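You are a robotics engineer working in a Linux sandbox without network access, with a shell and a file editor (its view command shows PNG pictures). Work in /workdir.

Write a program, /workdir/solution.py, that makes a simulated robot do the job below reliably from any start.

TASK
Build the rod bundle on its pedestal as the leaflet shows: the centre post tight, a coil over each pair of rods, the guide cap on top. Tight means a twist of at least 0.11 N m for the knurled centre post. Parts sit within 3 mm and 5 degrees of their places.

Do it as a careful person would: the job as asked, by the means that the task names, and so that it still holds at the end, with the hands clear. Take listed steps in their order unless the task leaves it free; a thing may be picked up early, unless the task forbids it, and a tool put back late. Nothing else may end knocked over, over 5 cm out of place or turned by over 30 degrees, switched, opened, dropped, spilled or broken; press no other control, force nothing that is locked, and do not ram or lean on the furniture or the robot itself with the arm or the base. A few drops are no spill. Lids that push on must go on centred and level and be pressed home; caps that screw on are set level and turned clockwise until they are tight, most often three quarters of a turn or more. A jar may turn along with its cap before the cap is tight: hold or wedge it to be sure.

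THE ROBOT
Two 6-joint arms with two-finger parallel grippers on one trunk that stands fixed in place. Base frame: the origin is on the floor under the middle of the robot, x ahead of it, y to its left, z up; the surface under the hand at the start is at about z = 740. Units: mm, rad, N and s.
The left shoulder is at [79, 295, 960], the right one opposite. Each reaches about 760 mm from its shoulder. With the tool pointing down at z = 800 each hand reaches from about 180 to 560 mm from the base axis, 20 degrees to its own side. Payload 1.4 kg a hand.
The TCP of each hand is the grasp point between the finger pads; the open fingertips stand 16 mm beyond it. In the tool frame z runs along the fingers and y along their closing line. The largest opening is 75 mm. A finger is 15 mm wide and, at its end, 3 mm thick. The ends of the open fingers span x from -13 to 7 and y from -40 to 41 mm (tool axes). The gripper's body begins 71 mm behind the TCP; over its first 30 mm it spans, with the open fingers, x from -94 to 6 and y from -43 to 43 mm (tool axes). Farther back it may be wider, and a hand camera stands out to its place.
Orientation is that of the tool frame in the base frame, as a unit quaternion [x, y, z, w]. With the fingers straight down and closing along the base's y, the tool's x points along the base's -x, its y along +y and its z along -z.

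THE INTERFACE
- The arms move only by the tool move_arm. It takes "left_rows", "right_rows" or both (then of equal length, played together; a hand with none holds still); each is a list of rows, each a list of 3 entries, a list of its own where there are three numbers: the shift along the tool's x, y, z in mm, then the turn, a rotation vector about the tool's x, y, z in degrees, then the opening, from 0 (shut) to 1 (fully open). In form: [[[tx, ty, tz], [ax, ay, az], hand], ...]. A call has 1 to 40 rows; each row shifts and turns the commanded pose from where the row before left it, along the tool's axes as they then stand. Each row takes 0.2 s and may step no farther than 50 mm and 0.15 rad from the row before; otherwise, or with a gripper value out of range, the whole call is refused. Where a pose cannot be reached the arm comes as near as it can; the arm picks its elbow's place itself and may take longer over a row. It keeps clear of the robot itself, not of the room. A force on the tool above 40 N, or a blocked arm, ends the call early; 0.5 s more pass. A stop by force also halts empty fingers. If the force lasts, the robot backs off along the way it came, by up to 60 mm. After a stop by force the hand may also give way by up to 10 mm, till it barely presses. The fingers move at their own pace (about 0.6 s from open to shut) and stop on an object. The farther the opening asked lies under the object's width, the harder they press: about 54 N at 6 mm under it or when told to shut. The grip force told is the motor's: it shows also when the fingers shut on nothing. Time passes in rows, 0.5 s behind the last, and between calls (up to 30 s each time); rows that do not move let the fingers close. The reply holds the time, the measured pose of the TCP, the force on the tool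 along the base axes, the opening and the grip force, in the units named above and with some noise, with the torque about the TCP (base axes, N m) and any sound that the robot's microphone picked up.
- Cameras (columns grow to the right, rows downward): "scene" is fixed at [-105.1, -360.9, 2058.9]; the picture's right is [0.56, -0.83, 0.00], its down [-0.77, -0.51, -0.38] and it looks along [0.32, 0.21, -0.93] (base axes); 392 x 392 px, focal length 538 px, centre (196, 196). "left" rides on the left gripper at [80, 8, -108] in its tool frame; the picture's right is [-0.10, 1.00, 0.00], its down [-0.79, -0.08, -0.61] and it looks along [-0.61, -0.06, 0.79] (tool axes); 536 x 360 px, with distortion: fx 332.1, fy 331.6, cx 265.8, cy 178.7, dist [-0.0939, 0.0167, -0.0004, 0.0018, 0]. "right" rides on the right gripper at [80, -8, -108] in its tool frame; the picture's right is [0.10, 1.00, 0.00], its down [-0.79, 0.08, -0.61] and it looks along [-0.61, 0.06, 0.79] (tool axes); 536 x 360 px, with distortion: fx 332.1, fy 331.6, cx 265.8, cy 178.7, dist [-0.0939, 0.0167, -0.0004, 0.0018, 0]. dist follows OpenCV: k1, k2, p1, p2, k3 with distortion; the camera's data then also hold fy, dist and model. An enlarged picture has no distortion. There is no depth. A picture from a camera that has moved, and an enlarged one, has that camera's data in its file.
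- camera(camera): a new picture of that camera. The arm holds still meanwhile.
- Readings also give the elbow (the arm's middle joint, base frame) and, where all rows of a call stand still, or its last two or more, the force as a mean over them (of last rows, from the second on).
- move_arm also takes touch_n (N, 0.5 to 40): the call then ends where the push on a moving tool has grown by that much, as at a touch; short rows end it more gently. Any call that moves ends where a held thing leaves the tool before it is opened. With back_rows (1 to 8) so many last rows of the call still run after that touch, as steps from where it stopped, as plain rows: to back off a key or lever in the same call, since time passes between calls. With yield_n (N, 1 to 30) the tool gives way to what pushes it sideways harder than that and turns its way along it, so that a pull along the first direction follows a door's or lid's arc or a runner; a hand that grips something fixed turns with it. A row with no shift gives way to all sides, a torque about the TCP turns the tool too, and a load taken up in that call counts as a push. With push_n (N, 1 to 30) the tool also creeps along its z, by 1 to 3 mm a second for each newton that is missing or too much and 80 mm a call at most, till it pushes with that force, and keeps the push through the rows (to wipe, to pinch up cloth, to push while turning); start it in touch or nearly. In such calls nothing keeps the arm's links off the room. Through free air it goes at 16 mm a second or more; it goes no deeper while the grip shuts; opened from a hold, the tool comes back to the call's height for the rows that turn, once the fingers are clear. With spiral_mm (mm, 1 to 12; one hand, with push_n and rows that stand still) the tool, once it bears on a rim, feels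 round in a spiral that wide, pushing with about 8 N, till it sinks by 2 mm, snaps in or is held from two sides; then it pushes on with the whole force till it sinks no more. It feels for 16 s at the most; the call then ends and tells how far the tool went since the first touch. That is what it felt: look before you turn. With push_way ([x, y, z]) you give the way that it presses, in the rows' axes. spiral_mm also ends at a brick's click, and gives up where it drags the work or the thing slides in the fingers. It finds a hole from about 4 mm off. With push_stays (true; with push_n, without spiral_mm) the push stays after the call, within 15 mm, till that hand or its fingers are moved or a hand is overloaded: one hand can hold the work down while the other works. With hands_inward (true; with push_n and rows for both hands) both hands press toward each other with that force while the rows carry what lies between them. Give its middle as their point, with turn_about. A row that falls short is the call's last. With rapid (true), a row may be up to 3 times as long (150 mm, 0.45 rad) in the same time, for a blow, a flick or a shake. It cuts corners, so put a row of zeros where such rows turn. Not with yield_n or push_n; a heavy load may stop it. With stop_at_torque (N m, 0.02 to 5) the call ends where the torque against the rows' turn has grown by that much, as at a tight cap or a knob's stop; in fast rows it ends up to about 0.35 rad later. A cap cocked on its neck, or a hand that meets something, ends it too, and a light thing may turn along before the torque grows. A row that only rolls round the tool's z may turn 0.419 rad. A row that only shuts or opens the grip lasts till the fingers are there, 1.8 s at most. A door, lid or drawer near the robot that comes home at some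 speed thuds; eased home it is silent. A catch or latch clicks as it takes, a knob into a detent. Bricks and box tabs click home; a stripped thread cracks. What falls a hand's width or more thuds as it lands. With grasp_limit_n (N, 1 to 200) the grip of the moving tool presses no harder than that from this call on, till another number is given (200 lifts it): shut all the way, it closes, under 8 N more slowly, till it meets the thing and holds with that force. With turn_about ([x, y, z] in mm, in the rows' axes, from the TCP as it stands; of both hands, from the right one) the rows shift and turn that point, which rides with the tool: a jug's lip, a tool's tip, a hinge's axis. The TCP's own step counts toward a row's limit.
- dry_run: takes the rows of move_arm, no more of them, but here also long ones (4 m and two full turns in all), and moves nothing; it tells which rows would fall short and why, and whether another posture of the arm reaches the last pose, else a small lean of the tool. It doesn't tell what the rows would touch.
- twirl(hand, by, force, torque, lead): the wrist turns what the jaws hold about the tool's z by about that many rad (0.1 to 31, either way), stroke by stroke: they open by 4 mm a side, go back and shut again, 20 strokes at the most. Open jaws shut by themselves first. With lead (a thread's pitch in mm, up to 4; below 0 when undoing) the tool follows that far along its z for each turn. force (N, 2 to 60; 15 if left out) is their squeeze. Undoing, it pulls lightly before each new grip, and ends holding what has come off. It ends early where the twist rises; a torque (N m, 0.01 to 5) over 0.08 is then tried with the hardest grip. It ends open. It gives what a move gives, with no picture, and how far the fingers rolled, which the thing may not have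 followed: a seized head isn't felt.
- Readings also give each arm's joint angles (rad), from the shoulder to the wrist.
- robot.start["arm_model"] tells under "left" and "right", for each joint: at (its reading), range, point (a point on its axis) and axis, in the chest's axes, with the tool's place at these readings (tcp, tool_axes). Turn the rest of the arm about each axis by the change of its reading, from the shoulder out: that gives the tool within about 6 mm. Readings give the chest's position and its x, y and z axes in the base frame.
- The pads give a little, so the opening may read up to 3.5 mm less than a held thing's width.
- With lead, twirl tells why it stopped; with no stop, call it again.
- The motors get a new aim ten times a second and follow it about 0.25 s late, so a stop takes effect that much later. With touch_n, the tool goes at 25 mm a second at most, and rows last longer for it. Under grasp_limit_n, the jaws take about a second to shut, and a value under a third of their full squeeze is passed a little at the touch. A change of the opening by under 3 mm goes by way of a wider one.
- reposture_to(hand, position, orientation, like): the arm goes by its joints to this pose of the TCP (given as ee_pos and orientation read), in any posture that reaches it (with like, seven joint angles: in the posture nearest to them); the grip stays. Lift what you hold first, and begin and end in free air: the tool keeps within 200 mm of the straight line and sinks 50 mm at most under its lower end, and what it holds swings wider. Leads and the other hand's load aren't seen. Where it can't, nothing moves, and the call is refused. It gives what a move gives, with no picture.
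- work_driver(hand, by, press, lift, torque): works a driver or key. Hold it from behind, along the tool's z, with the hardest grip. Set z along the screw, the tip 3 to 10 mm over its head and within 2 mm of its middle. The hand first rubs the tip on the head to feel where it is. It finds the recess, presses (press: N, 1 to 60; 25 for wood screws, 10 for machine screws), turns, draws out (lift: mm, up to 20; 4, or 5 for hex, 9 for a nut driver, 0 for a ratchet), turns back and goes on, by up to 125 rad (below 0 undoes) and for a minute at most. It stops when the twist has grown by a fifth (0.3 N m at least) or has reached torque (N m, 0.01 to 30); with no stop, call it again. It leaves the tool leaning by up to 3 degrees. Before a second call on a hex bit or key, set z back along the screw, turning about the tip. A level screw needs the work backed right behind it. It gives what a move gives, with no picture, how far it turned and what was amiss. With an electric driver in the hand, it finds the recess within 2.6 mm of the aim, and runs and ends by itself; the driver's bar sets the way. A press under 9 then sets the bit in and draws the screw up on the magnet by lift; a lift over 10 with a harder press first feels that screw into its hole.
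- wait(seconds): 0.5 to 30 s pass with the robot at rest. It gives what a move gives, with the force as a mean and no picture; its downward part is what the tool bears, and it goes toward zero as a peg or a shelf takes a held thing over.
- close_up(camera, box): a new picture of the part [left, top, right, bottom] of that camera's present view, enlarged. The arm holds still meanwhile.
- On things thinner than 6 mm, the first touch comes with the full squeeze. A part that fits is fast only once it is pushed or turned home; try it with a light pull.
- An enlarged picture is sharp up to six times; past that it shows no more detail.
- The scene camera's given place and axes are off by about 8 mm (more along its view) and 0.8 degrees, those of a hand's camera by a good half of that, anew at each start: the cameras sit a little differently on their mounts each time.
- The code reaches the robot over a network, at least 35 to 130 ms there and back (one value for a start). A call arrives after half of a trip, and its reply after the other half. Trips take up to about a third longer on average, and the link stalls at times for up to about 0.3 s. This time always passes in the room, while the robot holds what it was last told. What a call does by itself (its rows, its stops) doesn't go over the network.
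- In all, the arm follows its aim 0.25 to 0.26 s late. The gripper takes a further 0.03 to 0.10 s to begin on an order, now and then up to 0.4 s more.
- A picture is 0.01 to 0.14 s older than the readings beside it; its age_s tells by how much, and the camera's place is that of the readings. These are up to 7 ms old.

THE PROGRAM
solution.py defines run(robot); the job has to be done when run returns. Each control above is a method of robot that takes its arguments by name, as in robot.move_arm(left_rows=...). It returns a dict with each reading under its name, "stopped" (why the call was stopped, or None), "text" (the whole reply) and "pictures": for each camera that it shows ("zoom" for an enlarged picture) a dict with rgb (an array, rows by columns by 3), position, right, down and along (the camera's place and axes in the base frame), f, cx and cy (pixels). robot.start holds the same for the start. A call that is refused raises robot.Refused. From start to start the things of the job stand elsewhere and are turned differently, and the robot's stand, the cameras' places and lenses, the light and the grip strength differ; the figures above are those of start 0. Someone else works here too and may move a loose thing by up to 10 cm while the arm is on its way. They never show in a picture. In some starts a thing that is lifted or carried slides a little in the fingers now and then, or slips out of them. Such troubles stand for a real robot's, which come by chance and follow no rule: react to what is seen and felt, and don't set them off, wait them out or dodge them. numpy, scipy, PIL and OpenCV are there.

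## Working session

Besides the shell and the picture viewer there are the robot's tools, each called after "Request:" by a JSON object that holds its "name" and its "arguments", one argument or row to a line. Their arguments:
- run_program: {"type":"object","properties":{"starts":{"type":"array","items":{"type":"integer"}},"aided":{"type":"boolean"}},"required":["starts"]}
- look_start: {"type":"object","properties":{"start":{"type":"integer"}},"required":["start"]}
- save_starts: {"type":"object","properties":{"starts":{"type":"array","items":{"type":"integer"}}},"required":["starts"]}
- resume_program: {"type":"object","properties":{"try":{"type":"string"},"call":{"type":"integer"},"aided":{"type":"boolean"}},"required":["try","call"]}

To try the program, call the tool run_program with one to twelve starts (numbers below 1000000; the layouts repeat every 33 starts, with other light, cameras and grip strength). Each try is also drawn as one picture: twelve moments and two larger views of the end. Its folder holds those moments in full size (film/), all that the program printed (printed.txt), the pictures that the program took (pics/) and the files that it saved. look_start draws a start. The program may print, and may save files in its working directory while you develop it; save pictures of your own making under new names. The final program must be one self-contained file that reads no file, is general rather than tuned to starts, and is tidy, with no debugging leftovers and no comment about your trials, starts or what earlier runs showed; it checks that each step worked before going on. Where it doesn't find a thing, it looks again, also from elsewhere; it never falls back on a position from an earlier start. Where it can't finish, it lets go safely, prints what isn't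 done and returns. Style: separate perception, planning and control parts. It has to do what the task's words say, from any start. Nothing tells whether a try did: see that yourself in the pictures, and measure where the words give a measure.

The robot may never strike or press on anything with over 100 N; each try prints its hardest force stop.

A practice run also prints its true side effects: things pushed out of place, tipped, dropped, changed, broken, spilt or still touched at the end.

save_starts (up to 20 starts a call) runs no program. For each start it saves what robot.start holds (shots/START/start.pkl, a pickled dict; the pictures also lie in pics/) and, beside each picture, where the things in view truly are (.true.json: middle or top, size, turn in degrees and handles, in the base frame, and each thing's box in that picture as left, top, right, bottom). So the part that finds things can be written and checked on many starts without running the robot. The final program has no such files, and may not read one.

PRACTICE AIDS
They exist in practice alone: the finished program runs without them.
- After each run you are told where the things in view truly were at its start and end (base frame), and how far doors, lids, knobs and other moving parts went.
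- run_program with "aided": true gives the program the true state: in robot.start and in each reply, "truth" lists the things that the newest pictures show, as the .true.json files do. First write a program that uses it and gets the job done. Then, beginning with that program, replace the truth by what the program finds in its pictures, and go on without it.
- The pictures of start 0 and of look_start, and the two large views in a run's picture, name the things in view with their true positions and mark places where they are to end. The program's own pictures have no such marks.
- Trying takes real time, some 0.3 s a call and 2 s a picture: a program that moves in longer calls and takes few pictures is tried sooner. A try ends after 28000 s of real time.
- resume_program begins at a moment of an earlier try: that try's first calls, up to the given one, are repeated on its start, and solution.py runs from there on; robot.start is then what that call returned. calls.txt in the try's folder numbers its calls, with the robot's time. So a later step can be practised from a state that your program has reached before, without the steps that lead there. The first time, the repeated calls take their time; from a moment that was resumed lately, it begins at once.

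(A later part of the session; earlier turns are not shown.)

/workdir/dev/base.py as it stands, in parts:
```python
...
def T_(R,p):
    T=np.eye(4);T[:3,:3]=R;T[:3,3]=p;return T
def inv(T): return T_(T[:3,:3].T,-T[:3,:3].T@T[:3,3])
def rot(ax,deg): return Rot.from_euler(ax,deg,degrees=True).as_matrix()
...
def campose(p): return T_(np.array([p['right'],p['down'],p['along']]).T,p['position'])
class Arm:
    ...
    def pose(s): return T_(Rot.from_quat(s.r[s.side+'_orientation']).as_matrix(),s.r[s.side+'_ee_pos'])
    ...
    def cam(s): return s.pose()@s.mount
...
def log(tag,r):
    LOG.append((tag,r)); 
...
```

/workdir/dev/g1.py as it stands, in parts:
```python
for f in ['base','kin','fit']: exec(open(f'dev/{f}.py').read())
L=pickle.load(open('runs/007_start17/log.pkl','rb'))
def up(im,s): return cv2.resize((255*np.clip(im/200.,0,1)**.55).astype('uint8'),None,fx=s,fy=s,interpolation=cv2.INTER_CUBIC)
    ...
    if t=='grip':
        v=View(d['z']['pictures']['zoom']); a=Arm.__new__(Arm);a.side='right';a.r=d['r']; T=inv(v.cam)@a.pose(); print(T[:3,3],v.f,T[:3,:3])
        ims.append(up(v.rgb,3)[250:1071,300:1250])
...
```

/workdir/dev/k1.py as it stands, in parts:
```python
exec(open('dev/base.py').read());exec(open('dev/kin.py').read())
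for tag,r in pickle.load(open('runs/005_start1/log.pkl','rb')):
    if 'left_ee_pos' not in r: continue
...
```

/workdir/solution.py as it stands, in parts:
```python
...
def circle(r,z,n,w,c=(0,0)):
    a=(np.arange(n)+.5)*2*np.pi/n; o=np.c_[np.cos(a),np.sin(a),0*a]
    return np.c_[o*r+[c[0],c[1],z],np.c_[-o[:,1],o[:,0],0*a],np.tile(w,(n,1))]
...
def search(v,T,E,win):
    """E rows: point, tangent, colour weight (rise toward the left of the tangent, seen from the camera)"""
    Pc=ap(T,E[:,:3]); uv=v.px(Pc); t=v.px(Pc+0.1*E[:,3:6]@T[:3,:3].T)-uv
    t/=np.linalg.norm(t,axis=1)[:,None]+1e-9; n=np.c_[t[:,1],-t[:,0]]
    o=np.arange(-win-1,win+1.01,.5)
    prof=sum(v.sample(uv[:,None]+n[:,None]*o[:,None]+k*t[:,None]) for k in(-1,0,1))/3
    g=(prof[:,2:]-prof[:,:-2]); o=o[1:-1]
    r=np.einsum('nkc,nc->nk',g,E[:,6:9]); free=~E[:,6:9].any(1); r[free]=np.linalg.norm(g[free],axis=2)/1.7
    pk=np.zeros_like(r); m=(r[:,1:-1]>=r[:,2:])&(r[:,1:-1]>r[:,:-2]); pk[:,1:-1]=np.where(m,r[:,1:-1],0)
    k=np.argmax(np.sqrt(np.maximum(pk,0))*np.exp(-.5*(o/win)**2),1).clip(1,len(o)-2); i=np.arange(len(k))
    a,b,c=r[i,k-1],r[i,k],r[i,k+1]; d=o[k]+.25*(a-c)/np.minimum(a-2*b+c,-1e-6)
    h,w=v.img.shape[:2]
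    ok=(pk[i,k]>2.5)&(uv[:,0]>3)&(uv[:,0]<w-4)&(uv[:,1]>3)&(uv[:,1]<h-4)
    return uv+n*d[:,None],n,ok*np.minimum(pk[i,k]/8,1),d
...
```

View /workdir/v/a.png

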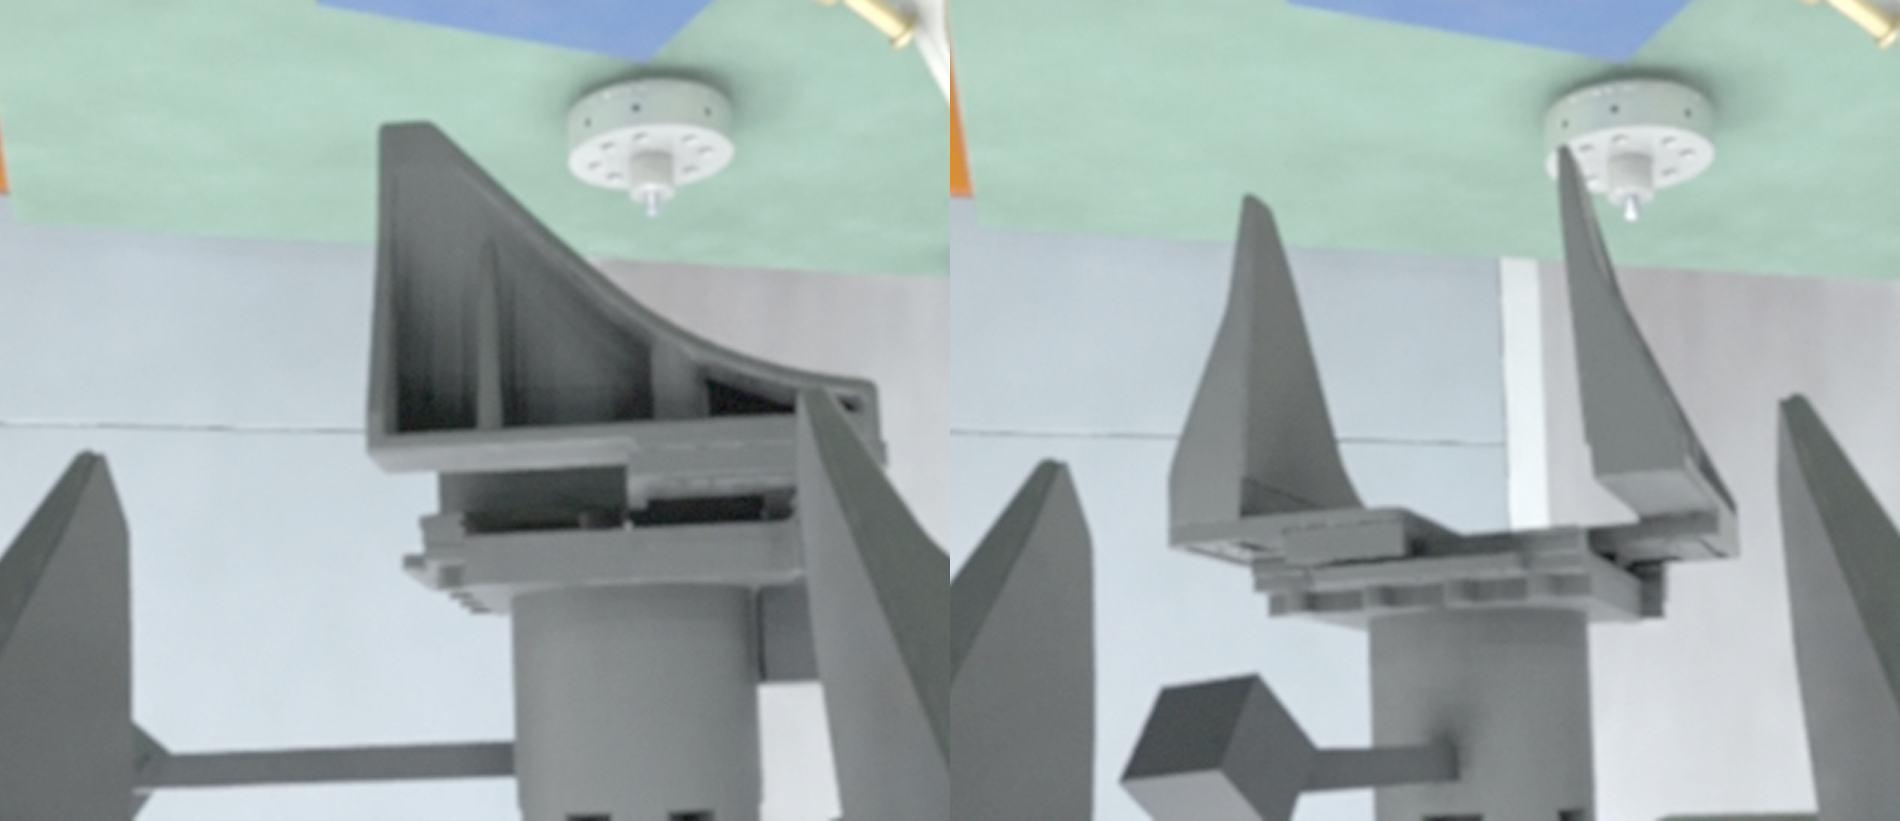

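```bash
cd /workdir && cat > dev/fit.py <<'E'
def ap(T,P): return np.asarray(P,float)@T[:3,:3].T+T[:3,3]
def twist(x): return T_(Rot.from_rotvec(x[3:]).as_matrix(),x[:3])
def unit(v): v=np.asarray(v,float); return v/(np.linalg.norm(v,axis=-1,keepdims=True)+1e-12)
LUM=np.array([1,1,1.])/3; ANY=np.zeros(3)
class View:
    def __init__(s,p,cam=None):
        s.rgb=p['rgb']; s.f,s.cx,s.cy=p['f'],p['cx'],p['cy']; s.cam=campose(p) if cam is None else cam
        s.img=cv2.GaussianBlur(p['rgb'].astype(np.float32),(0,0),0.8)
    def px(s,Pc): return Pc[...,:2]/Pc[...,2:]*s.f+[s.cx-.5,s.cy-.5]
    def ray(s,uv): uv=np.asarray(uv,float); return unit(np.concatenate([(uv-[s.cx-.5,s.cy-.5])/s.f,np.ones(uv.shape[:-1]+(1,))],-1))
    def sample(s,uv):
        return cv2.remap(s.img,uv[...,0].astype(np.float32),uv[...,1].astype(np.float32),cv2.INTER_CUBIC,borderMode=cv2.BORDER_REPLICATE)
def rows(P,tan,out,eye,col):
    """point, outward normal of the sight plane, colour rise outward"""
    N=unit(np.cross(tan,P-eye)); N=N*np.where((N*out).sum(-1)<0,-1,1)[:,None]
    return np.c_[P,N,np.tile(col,(len(P),1))]
def ring(r,z,n,eye,col,c=(0,0),part='all'):
    a=(np.arange(n)+.5)*2*np.pi/n; o=np.c_[np.cos(a),np.sin(a),0*a]; P=o*r+[c[0],c[1],z]
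    E=rows(P,np.c_[-o[:,1],o[:,0],0*a],o,eye,col); f=(o*unit(eye-P)).sum(1)
    return E if part=='all' else E[f>.05] if part=='near' else E[f<-.05]
def seg(a,b,out,n,eye,col):
    a,b=np.array(a,float),np.array(b,float); t=(np.arange(n)[:,None]+1)/(n+1)
    return rows(a+(b-a)*t,b-a,np.array(out,float),eye,col)
def flanks(r0,z0,r1,z1,n,eye,col,c=(0,0)):
    d=eye[:2]-c; k=(r1-r0)/(z1-z0); ca=(r0+k*(eye[2]-z0))/np.linalg.norm(d)
    if abs(ca)>.97: return np.zeros((0,9))
    E=[]
    for sg in(1,-1):
        a=np.arctan2(d[1],d[0])+sg*np.arccos(ca); o=np.array([np.cos(a),np.sin(a),0])
        E.append(seg(o*r0+[*c,z0],o*r1+[*c,z1],o,n,eye,col))
    return np.vstack(E)
def frustum(P,r0,z0,r1,z1,c=(0,0)):
    z=P[...,2]; r=np.hypot(P[...,0]-c[0],P[...,1]-c[1])
    return np.maximum(r-np.interp(z,[z0,z1],[r0,r1]),np.maximum(z0-z,z-z1))
STEPS=np.r_[0.7,1.5,2.5,4,6,np.arange(8,60,3.),np.arange(60,130,5.)]
def hidden(P,c,dist):
    return (dist(P[:,None]+unit(c-P)[:,None]*STEPS[:,None])<-.12).any(1)
def search(v,T,E,win):
    uv=v.px(ap(T,E[:,:3])); n=unit((E[:,3:6]@T[:3,:3].T)[:,:2]); t=np.c_[-n[:,1],n[:,0]]
    o=np.arange(-win-1,win+1.01,.5)
    prof=sum(v.sample(uv[:,None]+n[:,None]*o[:,None]+k*t[:,None]) for k in(-1.5,0,1.5))/3
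    g=(prof[:,2:]-prof[:,:-2]); o=o[1:-1]
    r=np.einsum('nkc,nc->nk',g,E[:,6:9]); free=~E[:,6:9].any(1); r[free]=np.linalg.norm(g[free],axis=2)/1.7
    pk=np.zeros_like(r); m=(r[:,1:-1]>=r[:,2:])&(r[:,1:-1]>r[:,:-2]); pk[:,1:-1]=np.where(m,r[:,1:-1],0)
    k=np.argmax(np.sqrt(np.maximum(pk,0))*np.exp(-.5*(o/win)**2),1).clip(1,len(o)-2); i=np.arange(len(k))
    a,b,c=r[i,k-1],r[i,k],r[i,k+1]; d=o[k]+.25*(a-c)/np.minimum(a-2*b+c,-1e-6)
    h,w=v.img.shape[:2]
    ok=(pk[i,k]>1.5)&(uv[:,0]>3)&(uv[:,0]<w-4)&(uv[:,1]>3)&(uv[:,1]<h-4)
    return uv+n*d[:,None],n,ok*np.minimum(pk[i,k]/5,1),d
def fit(v,model,T,wins=(14,10,7,5,3,2,2),prior=(20,.1)):
    T=T.copy()
    for win in wins:
        c=inv(T)[:3,3]; E=model.edges(c); E=E[~hidden(E[:,:3],c,model.dist)]
        q,n,w,d=search(v,T,E,win)
        for it in range(3):
            Pc=ap(T,E[:,:3]); e=((q-v.px(Pc))*n).sum(1)
            g=np.c_[n,-(n*Pc[:,:2]).sum(1)/Pc[:,2]]*v.f/Pc[:,2:]@T[:3,:3]
            J=np.c_[g,np.cross(E[:,:3],g)]
            sc=max(win/(1+it*.75),.7); W=w/(1+(e/sc)**2)**2/sc**2
            x=np.linalg.solve(J.T@(J*W[:,None])+np.diag(np.repeat(prior,3)**-2.),J.T@(W*e))
            T=T@twist(x)
    return T,dict(E=E,q=q,n=n,w=w,e=e,score=float(np.mean((w>.3)*(abs(e)<1.2))))
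def draw(v,T,info,sc=2,gam=.7):
    im=cv2.resize((255*(v.rgb/255.)**gam).astype('uint8'),None,fx=sc,fy=sc,interpolation=cv2.INTER_CUBIC)
    for p,e,w in zip(v.px(ap(T,info['E'][:,:3])),info['e'],info['w']):
        cv2.circle(im,tuple(int(x) for x in (p+.5)*sc),1,(0,255,0) if abs(e)<1.2 and w>.3 else (255,0,0),-1)
    return im
def learn(cls,p,data,fixed=(),rounds=5,wins=(8,5,3,2)):
    """shared dimensions from several views"""
    names=list(p)
    for rnd in range(rounds):
        H=np.diag([1e9 if n in fixed else 1. for n in names]);b=np.zeros(len(p)); M=cls(**p)
        for D in data:
            v=D['v']; T,i=fit(v,M,D['T'],wins); D['T'],D['i']=T,i; c=inv(T)[:3,3]
            E0=M.edges(c); vis=~hidden(E0[:,:3],c,M.dist); q,n,w,d=search(v,T,E0[vis],6 if rnd<rounds-2 else 3)
            res=lambda T,E:((q-v.px(ap(T,E[vis][:,:3])))*n).sum(1)
            e=res(T,E0); Es=[cls(**{**p,k:p[k]+1e-4}).edges(c) for k in names]
            if any(len(E)!=len(E0) for E in Es): continue
            Jp=np.array([(res(T,E)-e)/1e-4 for E in Es]).T; Jt=np.array([(res(T@twist(1e-5*x),E0)-e)/1e-5 for x in np.eye(6)]).T
            W=np.sqrt(w/(1+(e/(4 if rnd<rounds-2 else 1.5))**2)**2); Jp*=W[:,None];Jt*=W[:,None];e=e*W
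            Jp-=Jt@np.linalg.lstsq(Jt,Jp,rcond=1e-6)[0]; H+=Jp.T@Jp;b-=Jp.T@e
        p={k:p[k]+x for k,x in zip(names,np.linalg.solve(H,b))}
    print({k:round(float(x),2) for k,x in p.items()},[round(D['i']['score'],2) for D in data][:12]); return p
class P_:
    def __init__(s,**p): s.__dict__.update(p)
def pattern(a,b): return [(x,y) for u in(a,-a) for w in (b,-b) for x,y in((u,w),(w,u))]
E
cat > dev/g2.py <<'E'
for f in ['base','kin','fit']: exec(open(f'dev/{f}.py').read())
L5=dict(pickle.load(open('runs/005_start1/log.pkl','rb')));L7=pickle.load(open('runs/007_start17/log.pkl','rb'))
Z=lambda r:View(r['pictures']['zoom'])
def l7(tag): return [Z(d['z']) for t,d in L7 if t==tag]
def start(v,cls,p,P,uv,Rs):
    best=None
    for R in Rs:
        T=inv(v.cam)@T_(R,P); Rr=Rot.align_vectors([v.ray(uv)],[T[:3,3]])[0].as_matrix(); T=T_(Rr,[0,0,0])@T
        T,i=fit(v,cls(**p),T,(20,14,10,7,5,4,3,3))
        if best is None or i['score']>best['i']['score']: best=dict(v=v,T=T,i=i)
    return best
class Collar(P_):  # origin: middle of the top face
    def edges(s,e): return np.vstack([ring(44,0,80,e,ANY),ring(44,-s.t,80,e,ANY,part='near'),flanks(44,-s.t,44,0,5,e,ANY),ring(s.rh,s.h,40,e,ANY),flanks(s.rh,0,s.rh,s.h,5,e,ANY),ring(s.rs,s.hs,16,e,ANY),flanks(4,s.h,4,s.hs,4,e,ANY)]+[ring(s.r,0,14,e,LUM,c) for c in pattern(s.a,s.b)])
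    def dist(s,P): return np.minimum.reduce([frustum(P,44,-s.t,44,0),frustum(P,s.rh,0,s.rh,s.h),frustum(P,4,0,4,s.hs-1)])
class Cap(P_):
    def edges(s,e): return np.vstack([ring(39,0,80,e,ANY),ring(39,-s.t,80,e,ANY,part='near'),ring(s.rt,s.h,40,e,ANY),flanks(s.rk,s.h0,s.rk,s.h-2,5,e,ANY),ring(s.rk,s.h0,40,e,ANY,part='near'),flanks(s.rn,0,s.rn,s.h0,5,e,ANY)]+[ring(s.r,0,14,e,ANY,c) for c in pattern(s.a,s.b)])
    def dist(s,P): return np.minimum.reduce([frustum(P,39,-s.t,39,0),frustum(P,s.rk,s.h0,s.rk,s.h-2),frustum(P,s.rk,s.h-2,s.rt,s.h),frustum(P,s.rn,0,s.rn,s.h0)])
class Post(P_):
    def edges(s,e): return np.vstack([ring(s.R,0,40,e,ANY),ring(s.R,s.h1,40,e,ANY),flanks(s.R,0,s.R,s.h1,10,e,ANY),flanks(s.r,s.h2,s.r,s.h3,10,e,ANY),ring(s.r,s.h2,24,e,ANY),ring(s.rh,s.h3,40,e,ANY),ring(s.rh,63.3,40,e,ANY)]+([ring(s.rb,0,20,e,ANY)] if e[2]<0 else []))
    def dist(s,P): return np.minimum.reduce([frustum(P,s.R,0,s.R,s.h1),frustum(P,s.R,s.h1,s.r,s.h2),frustum(P,s.r,s.h1,s.r,s.h3),frustum(P,s.rh,s.h3,s.rh,63.3)])
class Coil(P_):
    def stad(s,r,z,e,col):
        E=[]
        for g in (1,-1):
            R=ring(r,z,32,e,col,(g*s.L,0)); E+=[R[(R[:,0]-g*s.L)*g>0],seg((-s.L,g*r,z),(s.L,g*r,z),(0,g,0),8,e,col)]
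        return np.vstack(E)
    def edges(s,e):
        E=[s.stad(s.R,z,e,CU) for z in(17,-17)]; E=[x[np.array([(s.dist(x[:,:3]+unit(x[:,:3]-e)*k)>-.15) for k in (1,3,6)]).all(0)] for x in E]
        for g in(1,-1):
            F=flanks(s.R,-17,s.R,17,8,e,CU,(g*s.L,0)); E.append(F[(F[:,0]-g*s.L)*g>0])
        return np.vstack(E+[s.stad(s.r,17,e,ANY)])
    def dist(s,P):
        r=np.hypot(np.maximum(abs(P[...,0])-s.L,0),P[...,1]); return np.maximum(np.maximum(r-s.R,s.r-r),abs(P[...,2])-17)
CU=np.array([-.7,.7,0]); ims=[]
yaws=[rot('z',a) for a in range(0,90,10)]
p=dict(t=23,rh=12,h=20,rs=3.3,hs=32,r=5,a=29,b=10); V=l7('collar')
D=[start(Z(L5['collar_z']),Collar,p,[319,-121,777],(268,170),[r@rot('x',0) for r in yaws])]+[start(V[i],Collar,p,[538,-497,773],uv,yaws) for i,uv in[(0,(263,190)),(1,(263,180)),(2,(262,178))]]
p=learn(Collar,p,D); ims+=[draw(d['v'],d['T'],d['i'],1) for d in D[1:]]
print([np.round((d['v'].cam@d['T'])[:3],2) for d in D[3:]])
p=dict(t=8,rt=11,h=26,rk=12,h0=10,rn=7,r=5,a=29,b=10); V=l7('cap')
D=[start(Z(L5['cap_z']),Cap,p,[282,-267,748],(263,158),yaws),start(V[0],Cap,p,[338,-299,753],(270,140),yaws),start(V[1],Cap,p,[338,-299,753],(267,168),yaws)]
p=learn(Cap,p,D); ims+=[draw(d['v'],d['T'],d['i'],1,.45) for d in D]
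p=dict(R=11,h1=26,h2=30,r=5,h3=61,rh=8,rb=4.5)
D=[start(Z(L5['post_z']),Post,p,[582,-325,740],(268,100),[np.eye(3)]),start(l7('post')[0],Post,p,[536,-327,750],(305,78),[rot('z',a)@rot('y',64) for a in(-20,-10,0,10,20)])]
p=learn(Post,p,D,['R']); ims+=[draw(d['v'],d['T'],d['i'],1) for d in D]
p=dict(R=9.7,r=5.7,L=10)
D=[start(Z(L5['coil_z']),Coil,p,[329,418,757],(300,165),[rot('z',142)]),start(Z(L5['coil2_z']),Coil,p,[588,352,757],(280,195),[rot('z',215)])]
p=learn(Coil,p,D,[]); ims+=[draw(d['v'],d['T'],d['i'],1) for d in D[:1]]
cv2.imwrite('v/a.png',np.vstack([np.hstack(ims[i:i+3]) for i in(0,3,6)])[:,:,::-1])
E
python3 dev/g2.py
```

```text
{'t': 23.67, 'rh': 11.81, 'h': 19.53, 'rs': 2.98, 'hs': 32.01, 'r': 4.92, 'a': 28.37, 'b': 9.77} [0.98, 0.9, 0.91, 0.86]
[array([[   0.67,   -0.74,   -0.01,  539.79],
       [   0.74,    0.67,    0.  , -499.59],
       [   0.  ,   -0.01,    1.  ,  776.59]])]
{'t': 7.96, 'rt': 10.5, 'h': 26.02, 'rk': 11.96, 'h0': 9.52, 'rn': 6.99, 'r': 4.97, 'a': 28.35, 'b': 9.75} [0.98, 0.93, 0.89]
{'R': 11.0, 'h1': 25.82, 'h2': 29.66, 'r': 5.02, 'h3': 61.15, 'rh': 8.12, 'rb': 4.52} [0.97, 0.78]
{'R': 9.74, 'r': 6.06, 'L': 9.5} [0.87, 0.75]
```

View /workdir/v/a.png

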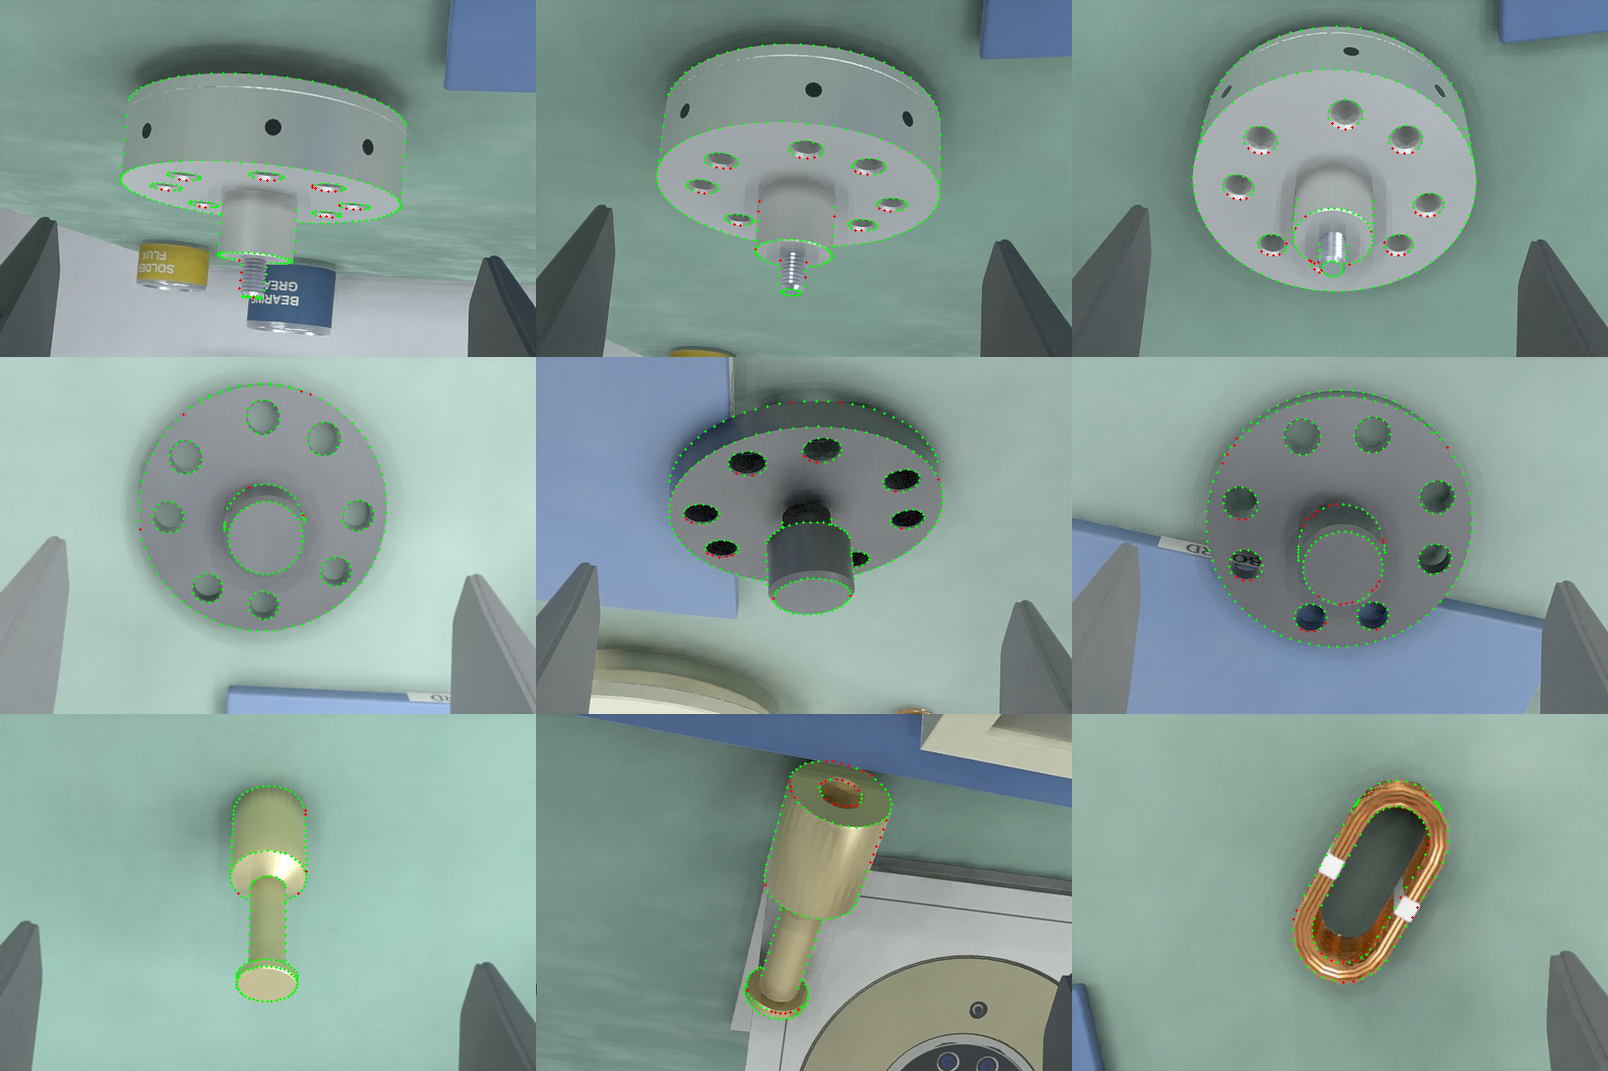

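```bash
cd /workdir
cat > dev/g3.py <<'E'
for f in ['base','kin','fit']: exec(open(f'dev/{f}.py').read())
import json
# leaflet corners and table: draw world grid on the scene pictures of the same layout
ims=[]
for st in [0,3,5,14,25,16]:
    d=pickle.load(open(f'shots/{st}/start.pkl','rb')); v=View(d['pictures']['scene'])
    ims.append(cv2.resize(v.rgb,None,fx=1.5,fy=1.5,interpolation=cv2.INTER_CUBIC))
# leaflet corner detection: largest low-saturation bright blob next to the pedestal
from scipy import ndimage as ni
W=np.vstack([np.hstack([cv2.resize(pickle.load(open(f'shots/{st}/start.pkl','rb'))['pictures']['scene']['rgb'],(236,236),interpolation=cv2.INTER_AREA) for st in range(k,k+7)]) for k in range(6,34,7)])
cv2.imwrite('v/a.png',W[:,:,::-1])
E
python3 dev/g3.py
```

```text
(no output)
```

View /workdir/v/a.png

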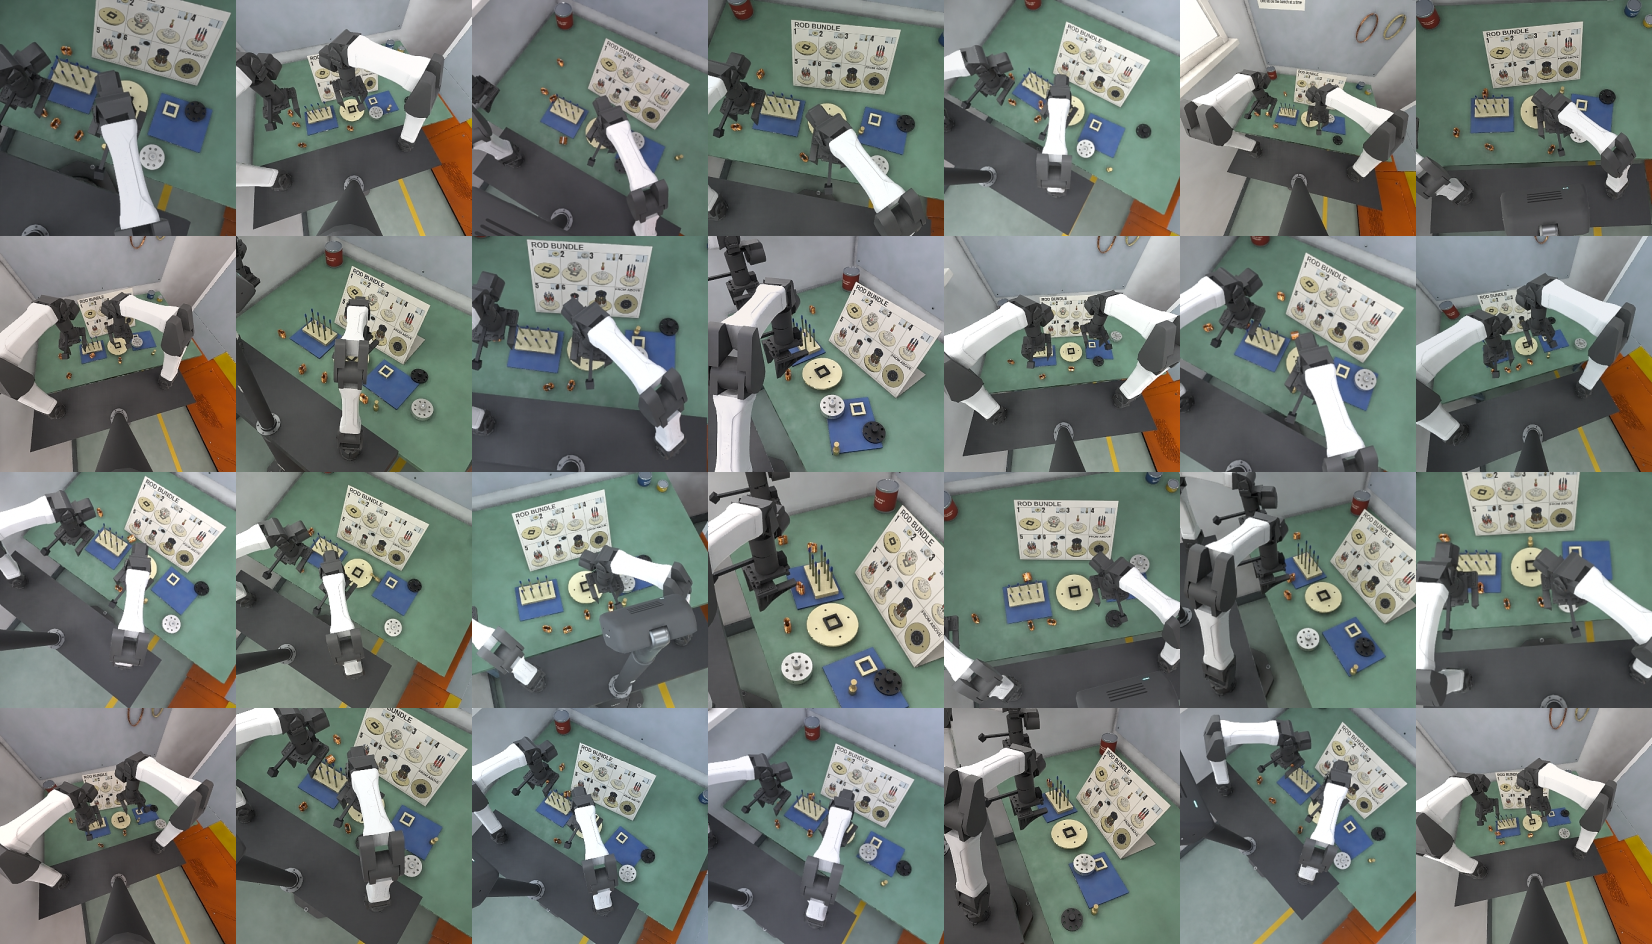

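```bash
cd /workdir && cat > dev/g3.py <<'E'
for f in ['base','kin','fit']: exec(open(f'dev/{f}.py').read())
for st,ped,BL,BR,TR in [(1,(430,40),(250,143),(444,255),(535,120)),(0,(380,-60),(257,133),(429,267),(516,131)),(5,(480,-110),(310,235),(458,354),(552,250)),(4,(380,-60),None,(426,222),(464,81)),(3,(380,40),None,(407,340),(467,228))]:
    v=View(pickle.load(open(f'shots/{st}/start.pkl','rb'))['pictures']['scene']); c=v.cam[:3,3]
    ray=lambda uv:v.cam[:3,:3]@v.ray(np.array(uv)/1.5-.5)
    on=lambda uv,ax,val:c+ray(uv)*(val-c[ax])/ray(uv)[ax]
    br=on(BR,2,740); o=np.r_[ped,740]
    print(st,on(BL,2,740)-o if BL else None,br-o,on(TR,1,br[1])-o)
L5=dict(pickle.load(open('runs/005_start1/log.pkl','rb')))
Z=lambda r:View(r['pictures']['zoom'])
def box(P,c,h): return (abs(P-c)-h).max(-1)
def boxedges(c,h,e,col,n=10):
    E=[]
    for ax in range(3):
        u,w=[(1,2),(0,2),(0,1)][ax]
        for a in(1,-1):
            for b in(1,-1):
                o=np.zeros(3);o[u]=a;o[w]=b; d=np.eye(3)[ax]*h; m=c+o*h
                if max((e-m)[u]*a,(e-m)[w]*b)>0: E.append(seg(m-d,m+d,o,n,e,col))
    return np.vstack(E)
class Rack(P_):
    def edges(s,e):
        E=[boxedges(np.array([s.x,s.y,-s.t/2]),np.array([s.hx,s.hy,s.t/2]),e,ANY)]
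        for x in(-22,22):
            for y in(-57,-19,19,57):
                E+=[flanks(s.r,2,s.r,s.zb,8,e,ANY,(x,y)),flanks(s.r2,s.zb,s.r2,s.zc,3,e,ANY,(x,y)),ring(s.rh,0,12,e,LUM,(x,y),'near'),ring(s.r2,s.zb,12,e,np.array([.5,.5,-1]),(x,y),'near')*[1,1,1,1,1,1,1,1,1],flanks(s.r2,s.zc,s.rt,s.zt,3,e,ANY,(x,y))]
        return np.vstack(E)
    def dist(s,P): return np.minimum.reduce([box(P,np.array([s.x,s.y,-s.t/2]),np.array([s.hx,s.hy,s.t/2]))]+[frustum(P,3.5,0,3.5,98,(x,y)) for x in(-22,22) for y in(-57,-19,19,57)])
v=Z(L5['rods_z']); p=dict(x=0,y=0,t=18,hx=35,hy=75,r=4,r2=4,zb=80,zc=96,zt=104,rt=1.5,rh=5)
T=inv(v.cam)@T_(rot('z',1),[459,251.5,766]); 
import cv2
obj=np.array([[-22,-57,0],[-22,-19,0],[-22,19,0],[-22,57,0],[22,-57,0],[-22,-57,104],[22,-57,104],[22,19,104]],float)
img=(np.array([[1506,1022],[1579,1008],[1655,993],[1734,977],[1529,1082],[1500,1191],[1527,1243],[1688,1220]])-[1286,856])/1.2
ok,rv,tv=cv2.solvePnP(obj,img,np.array([[v.f,0,v.cx],[0,v.f,v.cy],[0,0,1]]),None,cv2.Rodrigues(T[:3,:3])[0],T[:3,3].copy(),True)
D=[dict(v=v,T=T_(cv2.Rodrigues(rv)[0],tv.ravel()))]
p=learn(Rack,p,D,['zt','rt'],7,(6,4,3,2)); cv2.imwrite('v/a.png',draw(v,D[0]['T'],D[0]['i'],2.5)[:,200:1200,::-1])
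E
python3 dev/g3.py
```

```text
1 [191.22 190.6    0.  ] [ 166.79 -234.83    0.  ] [ 243.26 -234.83  361.45]
0 [202.75 244.51   0.  ] [ 141.96 -172.2     0.  ] [ 446.44 -172.2    50.33]
5 [127.45 195.77   0.  ] [ 155.97 -217.3     0.  ] [   9.85 -217.3   663.41]
4 None [ 198.12 -248.33    0.  ] [-729.35 -248.33 1947.96]
3 None [ 155.93 -209.98    0.  ] [ 289.41 -209.98  277.08]
{'x': -3.02, 'y': -0.03, 't': 13.63, 'hx': 37.0, 'hy': 78.25, 'r': 3.58, 'r2': 3.6, 'zb': 83.08, 'zc': 97.27, 'zt': 104.0, 'rt': 1.5, 'rh': 4.59} [0.88]
```

View /workdir/v/a.png

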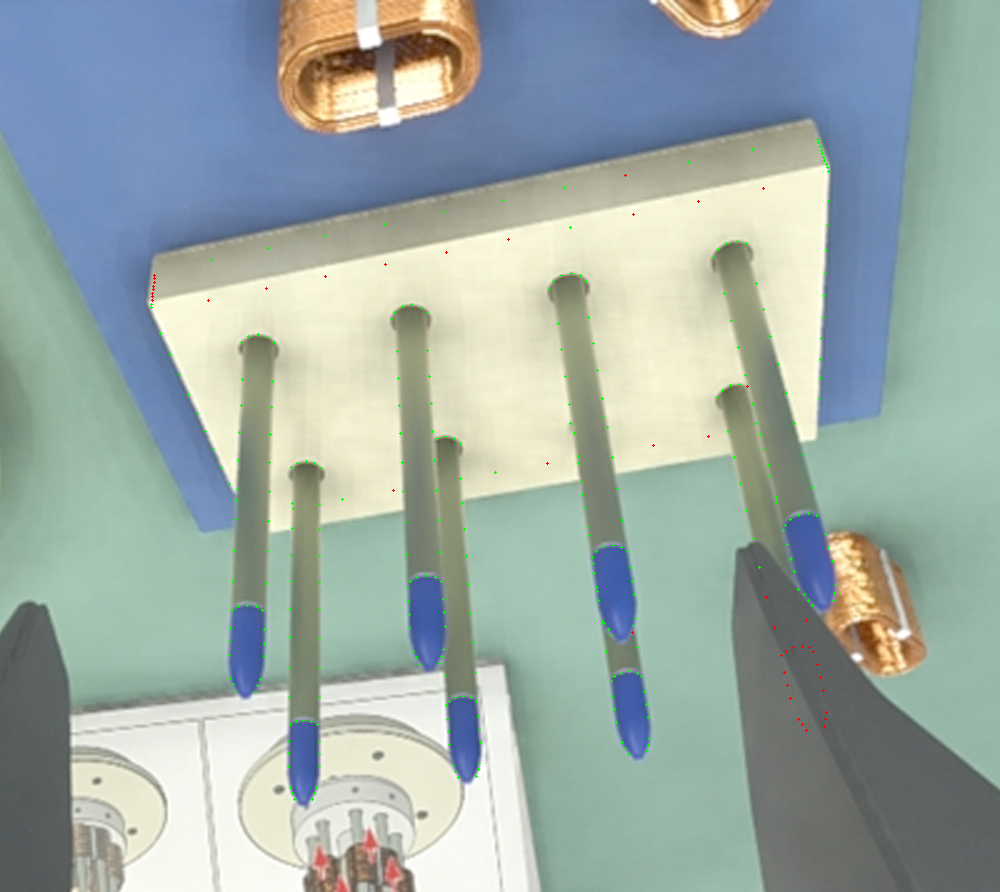

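```bash
cd /workdir && cat > dev/g4.py <<'E'
for f in ['base','kin','fit']: exec(open(f'dev/{f}.py').read())
from scipy.optimize import least_squares
for st,C in [(5,[(367,117),(552,250),(458,354),(310,235)]),(0,[None,(516,131),(429,267),(257,133)]),(1,[None,(535,120),(444,255),(250,143)]),(2,[(233,32),(442,107),(397,235),None])]:
    v=View(pickle.load(open(f'shots/{st}/start.pkl','rb'))['pictures']['scene'])
    def res(x):
        w,h,t=x[3:]; P=ap(T_(rot('z',x[2]),[x[0],x[1],740]),[[h*np.sin(t),w/2,h*np.cos(t)],[h*np.sin(t),-w/2,h*np.cos(t)],[0,-w/2,0],[0,w/2,0]])
        u=v.px(ap(inv(v.cam),P)); return np.r_[np.concatenate([u[i]-(np.array(c)/1.5-.5) for i,c in enumerate(C) if c]),.01*(w-420)]
    s=least_squares(res,[600,-60,0,420,300,.5]); print(st,s.x,np.degrees(s.x[5]),s.cost)
def undist(p):
    K=np.array([[p['f'],0,p['cx']-.5],[0,p['fy'],p['cy']-.5],[0,0,1]]); K2=K.copy();K2[1,1]=p['f']
    return dict(p,rgb=cv2.undistort(p['rgb'],K,np.array(p['dist']),None,K2))
import json
for st in range(0,35,2):
    d=pickle.load(open(f'shots/{st}/start.pkl','rb')); s=''
    for c in ['left','right']:
        im=d['pictures'][c]['rgb'].astype(float)[:200]+1; a=np.log(im[...,0]/im[...,1]); b=np.log(im[...,2]/im[...,1])
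        m=(a<-.15)&(b<0.05)&(im[...,1]>50); t=np.median(im[m],0); s+=' %s tab %s %.2f %.2f sd %.2f %.2f |'%(c[0],t,np.median(a[m]),np.median(b[m]),a[m].std(),b[m].std())
        m=(a>-.12)&(b<-.05)&(a<.12)&(im[...,1]>t[1]*1.2); s+=' cream %s %.2f %.2f |'%(np.median(im[m],0),np.median(a[m]),np.median(b[m])) if m.sum()>300 else ''
    print(st,s)
E
python3 dev/g4.py
```

```text
5 [ 621.89 -121.19    3.53  415.11  303.19    0.51] 29.40090942561138 0.33487878410324406
0 [552.27 -23.9   -8.3  421.13 302.88   0.52] 29.614775338710565 6.369078521338995e-05
1 [609.    17.9   -3.29 426.18 316.26   0.42] 24.01753740307205 0.0019107382823100633
2 [565.52 -61.08  -5.07 411.16 331.58   0.36] 20.555698321131555 0.0041714647354622585
0  l tab [ 89. 114.  98.] -0.25 -0.15 sd 0.02 0.02 | cream [177. 171. 139.] 0.04 -0.22 | r tab [ 86. 115. 103.] -0.30 -0.12 sd 0.02 0.02 | cream [181. 183. 153.] -0.01 -0.18 |
2  l tab [ 87. 118. 105.] -0.30 -0.12 sd 0.02 0.03 | cream [164. 166. 139.] -0.01 -0.18 | r tab [100. 128. 111.] -0.25 -0.15 sd 0.02 0.02 | cream [202. 196. 160.] 0.03 -0.21 |
4  l tab [ 88. 119. 104.] -0.30 -0.12 sd 0.02 0.02 | cream [176. 177. 147.] -0.01 -0.19 | r tab [ 98. 136. 125.] -0.32 -0.09 sd 0.03 0.02 | cream [204. 214. 183.] -0.04 -0.16 |
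6  l tab [ 96. 122. 105.] -0.24 -0.15 sd 0.02 0.02 | cream [205. 197. 158.] 0.04 -0.22 | r tab [108. 143. 125.] -0.28 -0.13 sd 0.02 0.02 | cream [220. 220. 181.] 0.00 -0.20 |
8  l tab [ 87. 113. 103.] -0.27 -0.09 sd 0.02 0.01 | r tab [ 75. 106. 100.] -0.34 -0.07 sd 0.03 0.03 | cream [158. 168. 146.] -0.06 -0.14 |
10  l tab [ 91. 116. 100.] -0.24 -0.14 sd 0.02 0.02 | cream [189. 182. 148.] 0.04 -0.21 | r tab [109. 142. 126.] -0.26 -0.12 sd 0.02 0.02 | cream [226. 224. 186.] 0.01 -0.18 |
12  l tab [ 94. 117. 102.] -0.22 -0.14 sd 0.01 0.01 | cream [188. 177. 144.] 0.06 -0.21 | r tab [ 98. 125. 106.] -0.23 -0.16 sd 0.02 0.02 | cream [199. 191. 153.] 0.04 -0.22 |
14  l tab [104. 125. 104.] -0.18 -0.18 sd 0.01 0.01 | cream [210. 192. 150.] 0.09 -0.25 | r tab [105. 136. 117.] -0.26 -0.15 sd 0.02 0.02 | cream [221. 217. 174.] 0.02 -0.22 |
16  l tab [124. 159. 144.] -0.25 -0.10 sd 0.02 0.02 | cream [233. 229. 192.] 0.02 -0.17 | r tab [111. 138. 125.] -0.22 -0.10 sd 0.02 0.02 | cream [216. 206. 173.] 0.05 -0.18 |
18  l tab [ 99. 122. 107.] -0.21 -0.14 sd 0.02 0.02 | cream [197. 183. 150.] 0.07 -0.20 | r tab [106. 129. 112.] -0.20 -0.14 sd 0.02 0.02 | cream [207. 192. 156.] 0.07 -0.21 |
20  l tab [115. 145. 125.] -0.23 -0.14 sd 0.02 0.02 | cream [226. 216. 176.] 0.05 -0.21 | r tab [102. 129. 112.] -0.23 -0.14 sd 0.01 0.02 | cream [207. 197. 160.] 0.05 -0.21 |
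22  l tab [126. 160. 139.] -0.24 -0.14 sd 0.01 0.01 | cream [256. 251. 205.] 0.02 -0.19 | r tab [ 98. 127. 111.] -0.25 -0.13 sd 0.02 0.02 | cream [212. 208. 171.] 0.02 -0.19 |
24  l tab [ 99. 126. 110.] -0.25 -0.13 sd 0.01 0.01 | cream [210. 204. 167.] 0.03 -0.20 | r tab [ 93. 123. 110.] -0.28 -0.11 sd 0.02 0.02 | cream [190. 189. 159.] 0.01 -0.17 |
26  l tab [109. 131. 112.] -0.18 -0.16 sd 0.01 0.02 | cream [214. 195. 156.] 0.09 -0.22 | r tab [109. 136. 114.] -0.22 -0.17 sd 0.02 0.02 | cream [244. 231. 183.] 0.04 -0.24 |
28  l tab [ 91. 116.  97.] -0.23 -0.18 sd 0.02 0.03 | cream [180. 172. 135.] 0.05 -0.24 | r tab [ 91. 114.  94.] -0.23 -0.19 sd 0.02 0.03 | cream [191. 183. 143.] 0.04 -0.26 |
30  l tab [104. 137. 125.] -0.27 -0.08 sd 0.02 0.02 | cream [206. 204. 174.] 0.01 -0.16 | r tab [116. 152. 139.] -0.27 -0.09 sd 0.02 0.02 | cream [222. 221. 189.] 0.00 -0.16 |
32  l tab [ 89. 119. 107.] -0.28 -0.10 sd 0.02 0.02 | cream [179. 178. 150.] 0.01 -0.17 | r tab [ 87. 123. 115.] -0.35 -0.07 sd 0.04 0.03 | cream [184. 196. 171.] -0.06 -0.14 |
34  l tab [106. 138. 120.] -0.26 -0.13 sd 0.02 0.02 | cream [214. 209. 171.] 0.02 -0.20 | r tab [ 99. 124. 109.] -0.23 -0.14 sd 0.01 0.02 | cream [205. 197. 161.] 0.04 -0.20 |
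```

```bash
cd /workdir && cat > dev/g5.py <<'E'
for f in ['base','kin','fit']: exec(open(f'dev/{f}.py').read())
L=pickle.load(open('runs/007_start17/log.pkl','rb'))
def up(im,s): return cv2.resize((255*np.clip(im/170.,0,1)**.6).astype('uint8'),None,fx=s,fy=s,interpolation=cv2.INTER_CUBIC)
ims=[]
for t,d in L[3:6]:
    v=View(d['z']['pictures']['zoom']); a=Arm.__new__(Arm);a.side='right';a.r=d['r']; T=inv(v.cam)@a.pose(); w=d['r']['right_grip_width']/2
    im=up(v.rgb,2)
    for g in(1,-1):
        for x,y,z in [(5.5,0,16),(5.5,3,16),(-5.5,0,16),(-5.5,3,16),(5.5,0,0),(5.5,0,-20),(5.5,6,0),(5.5,12,-20),(-31,0,-8),(-52,0,-22),(-22,0,0)]:
            cv2.circle(im,tuple(int(k) for k in (v.px(ap(T,[x,g*(w+y),z]))+.5)*2),2,(255,0,0) if x>0 else (255,255,0),-1)
    ims.append(im[180:])
cv2.imwrite('v/a.png',np.vstack(ims[1:])[:,:,::-1])
E
python3 dev/g5.py
```

```text
(no output)
```

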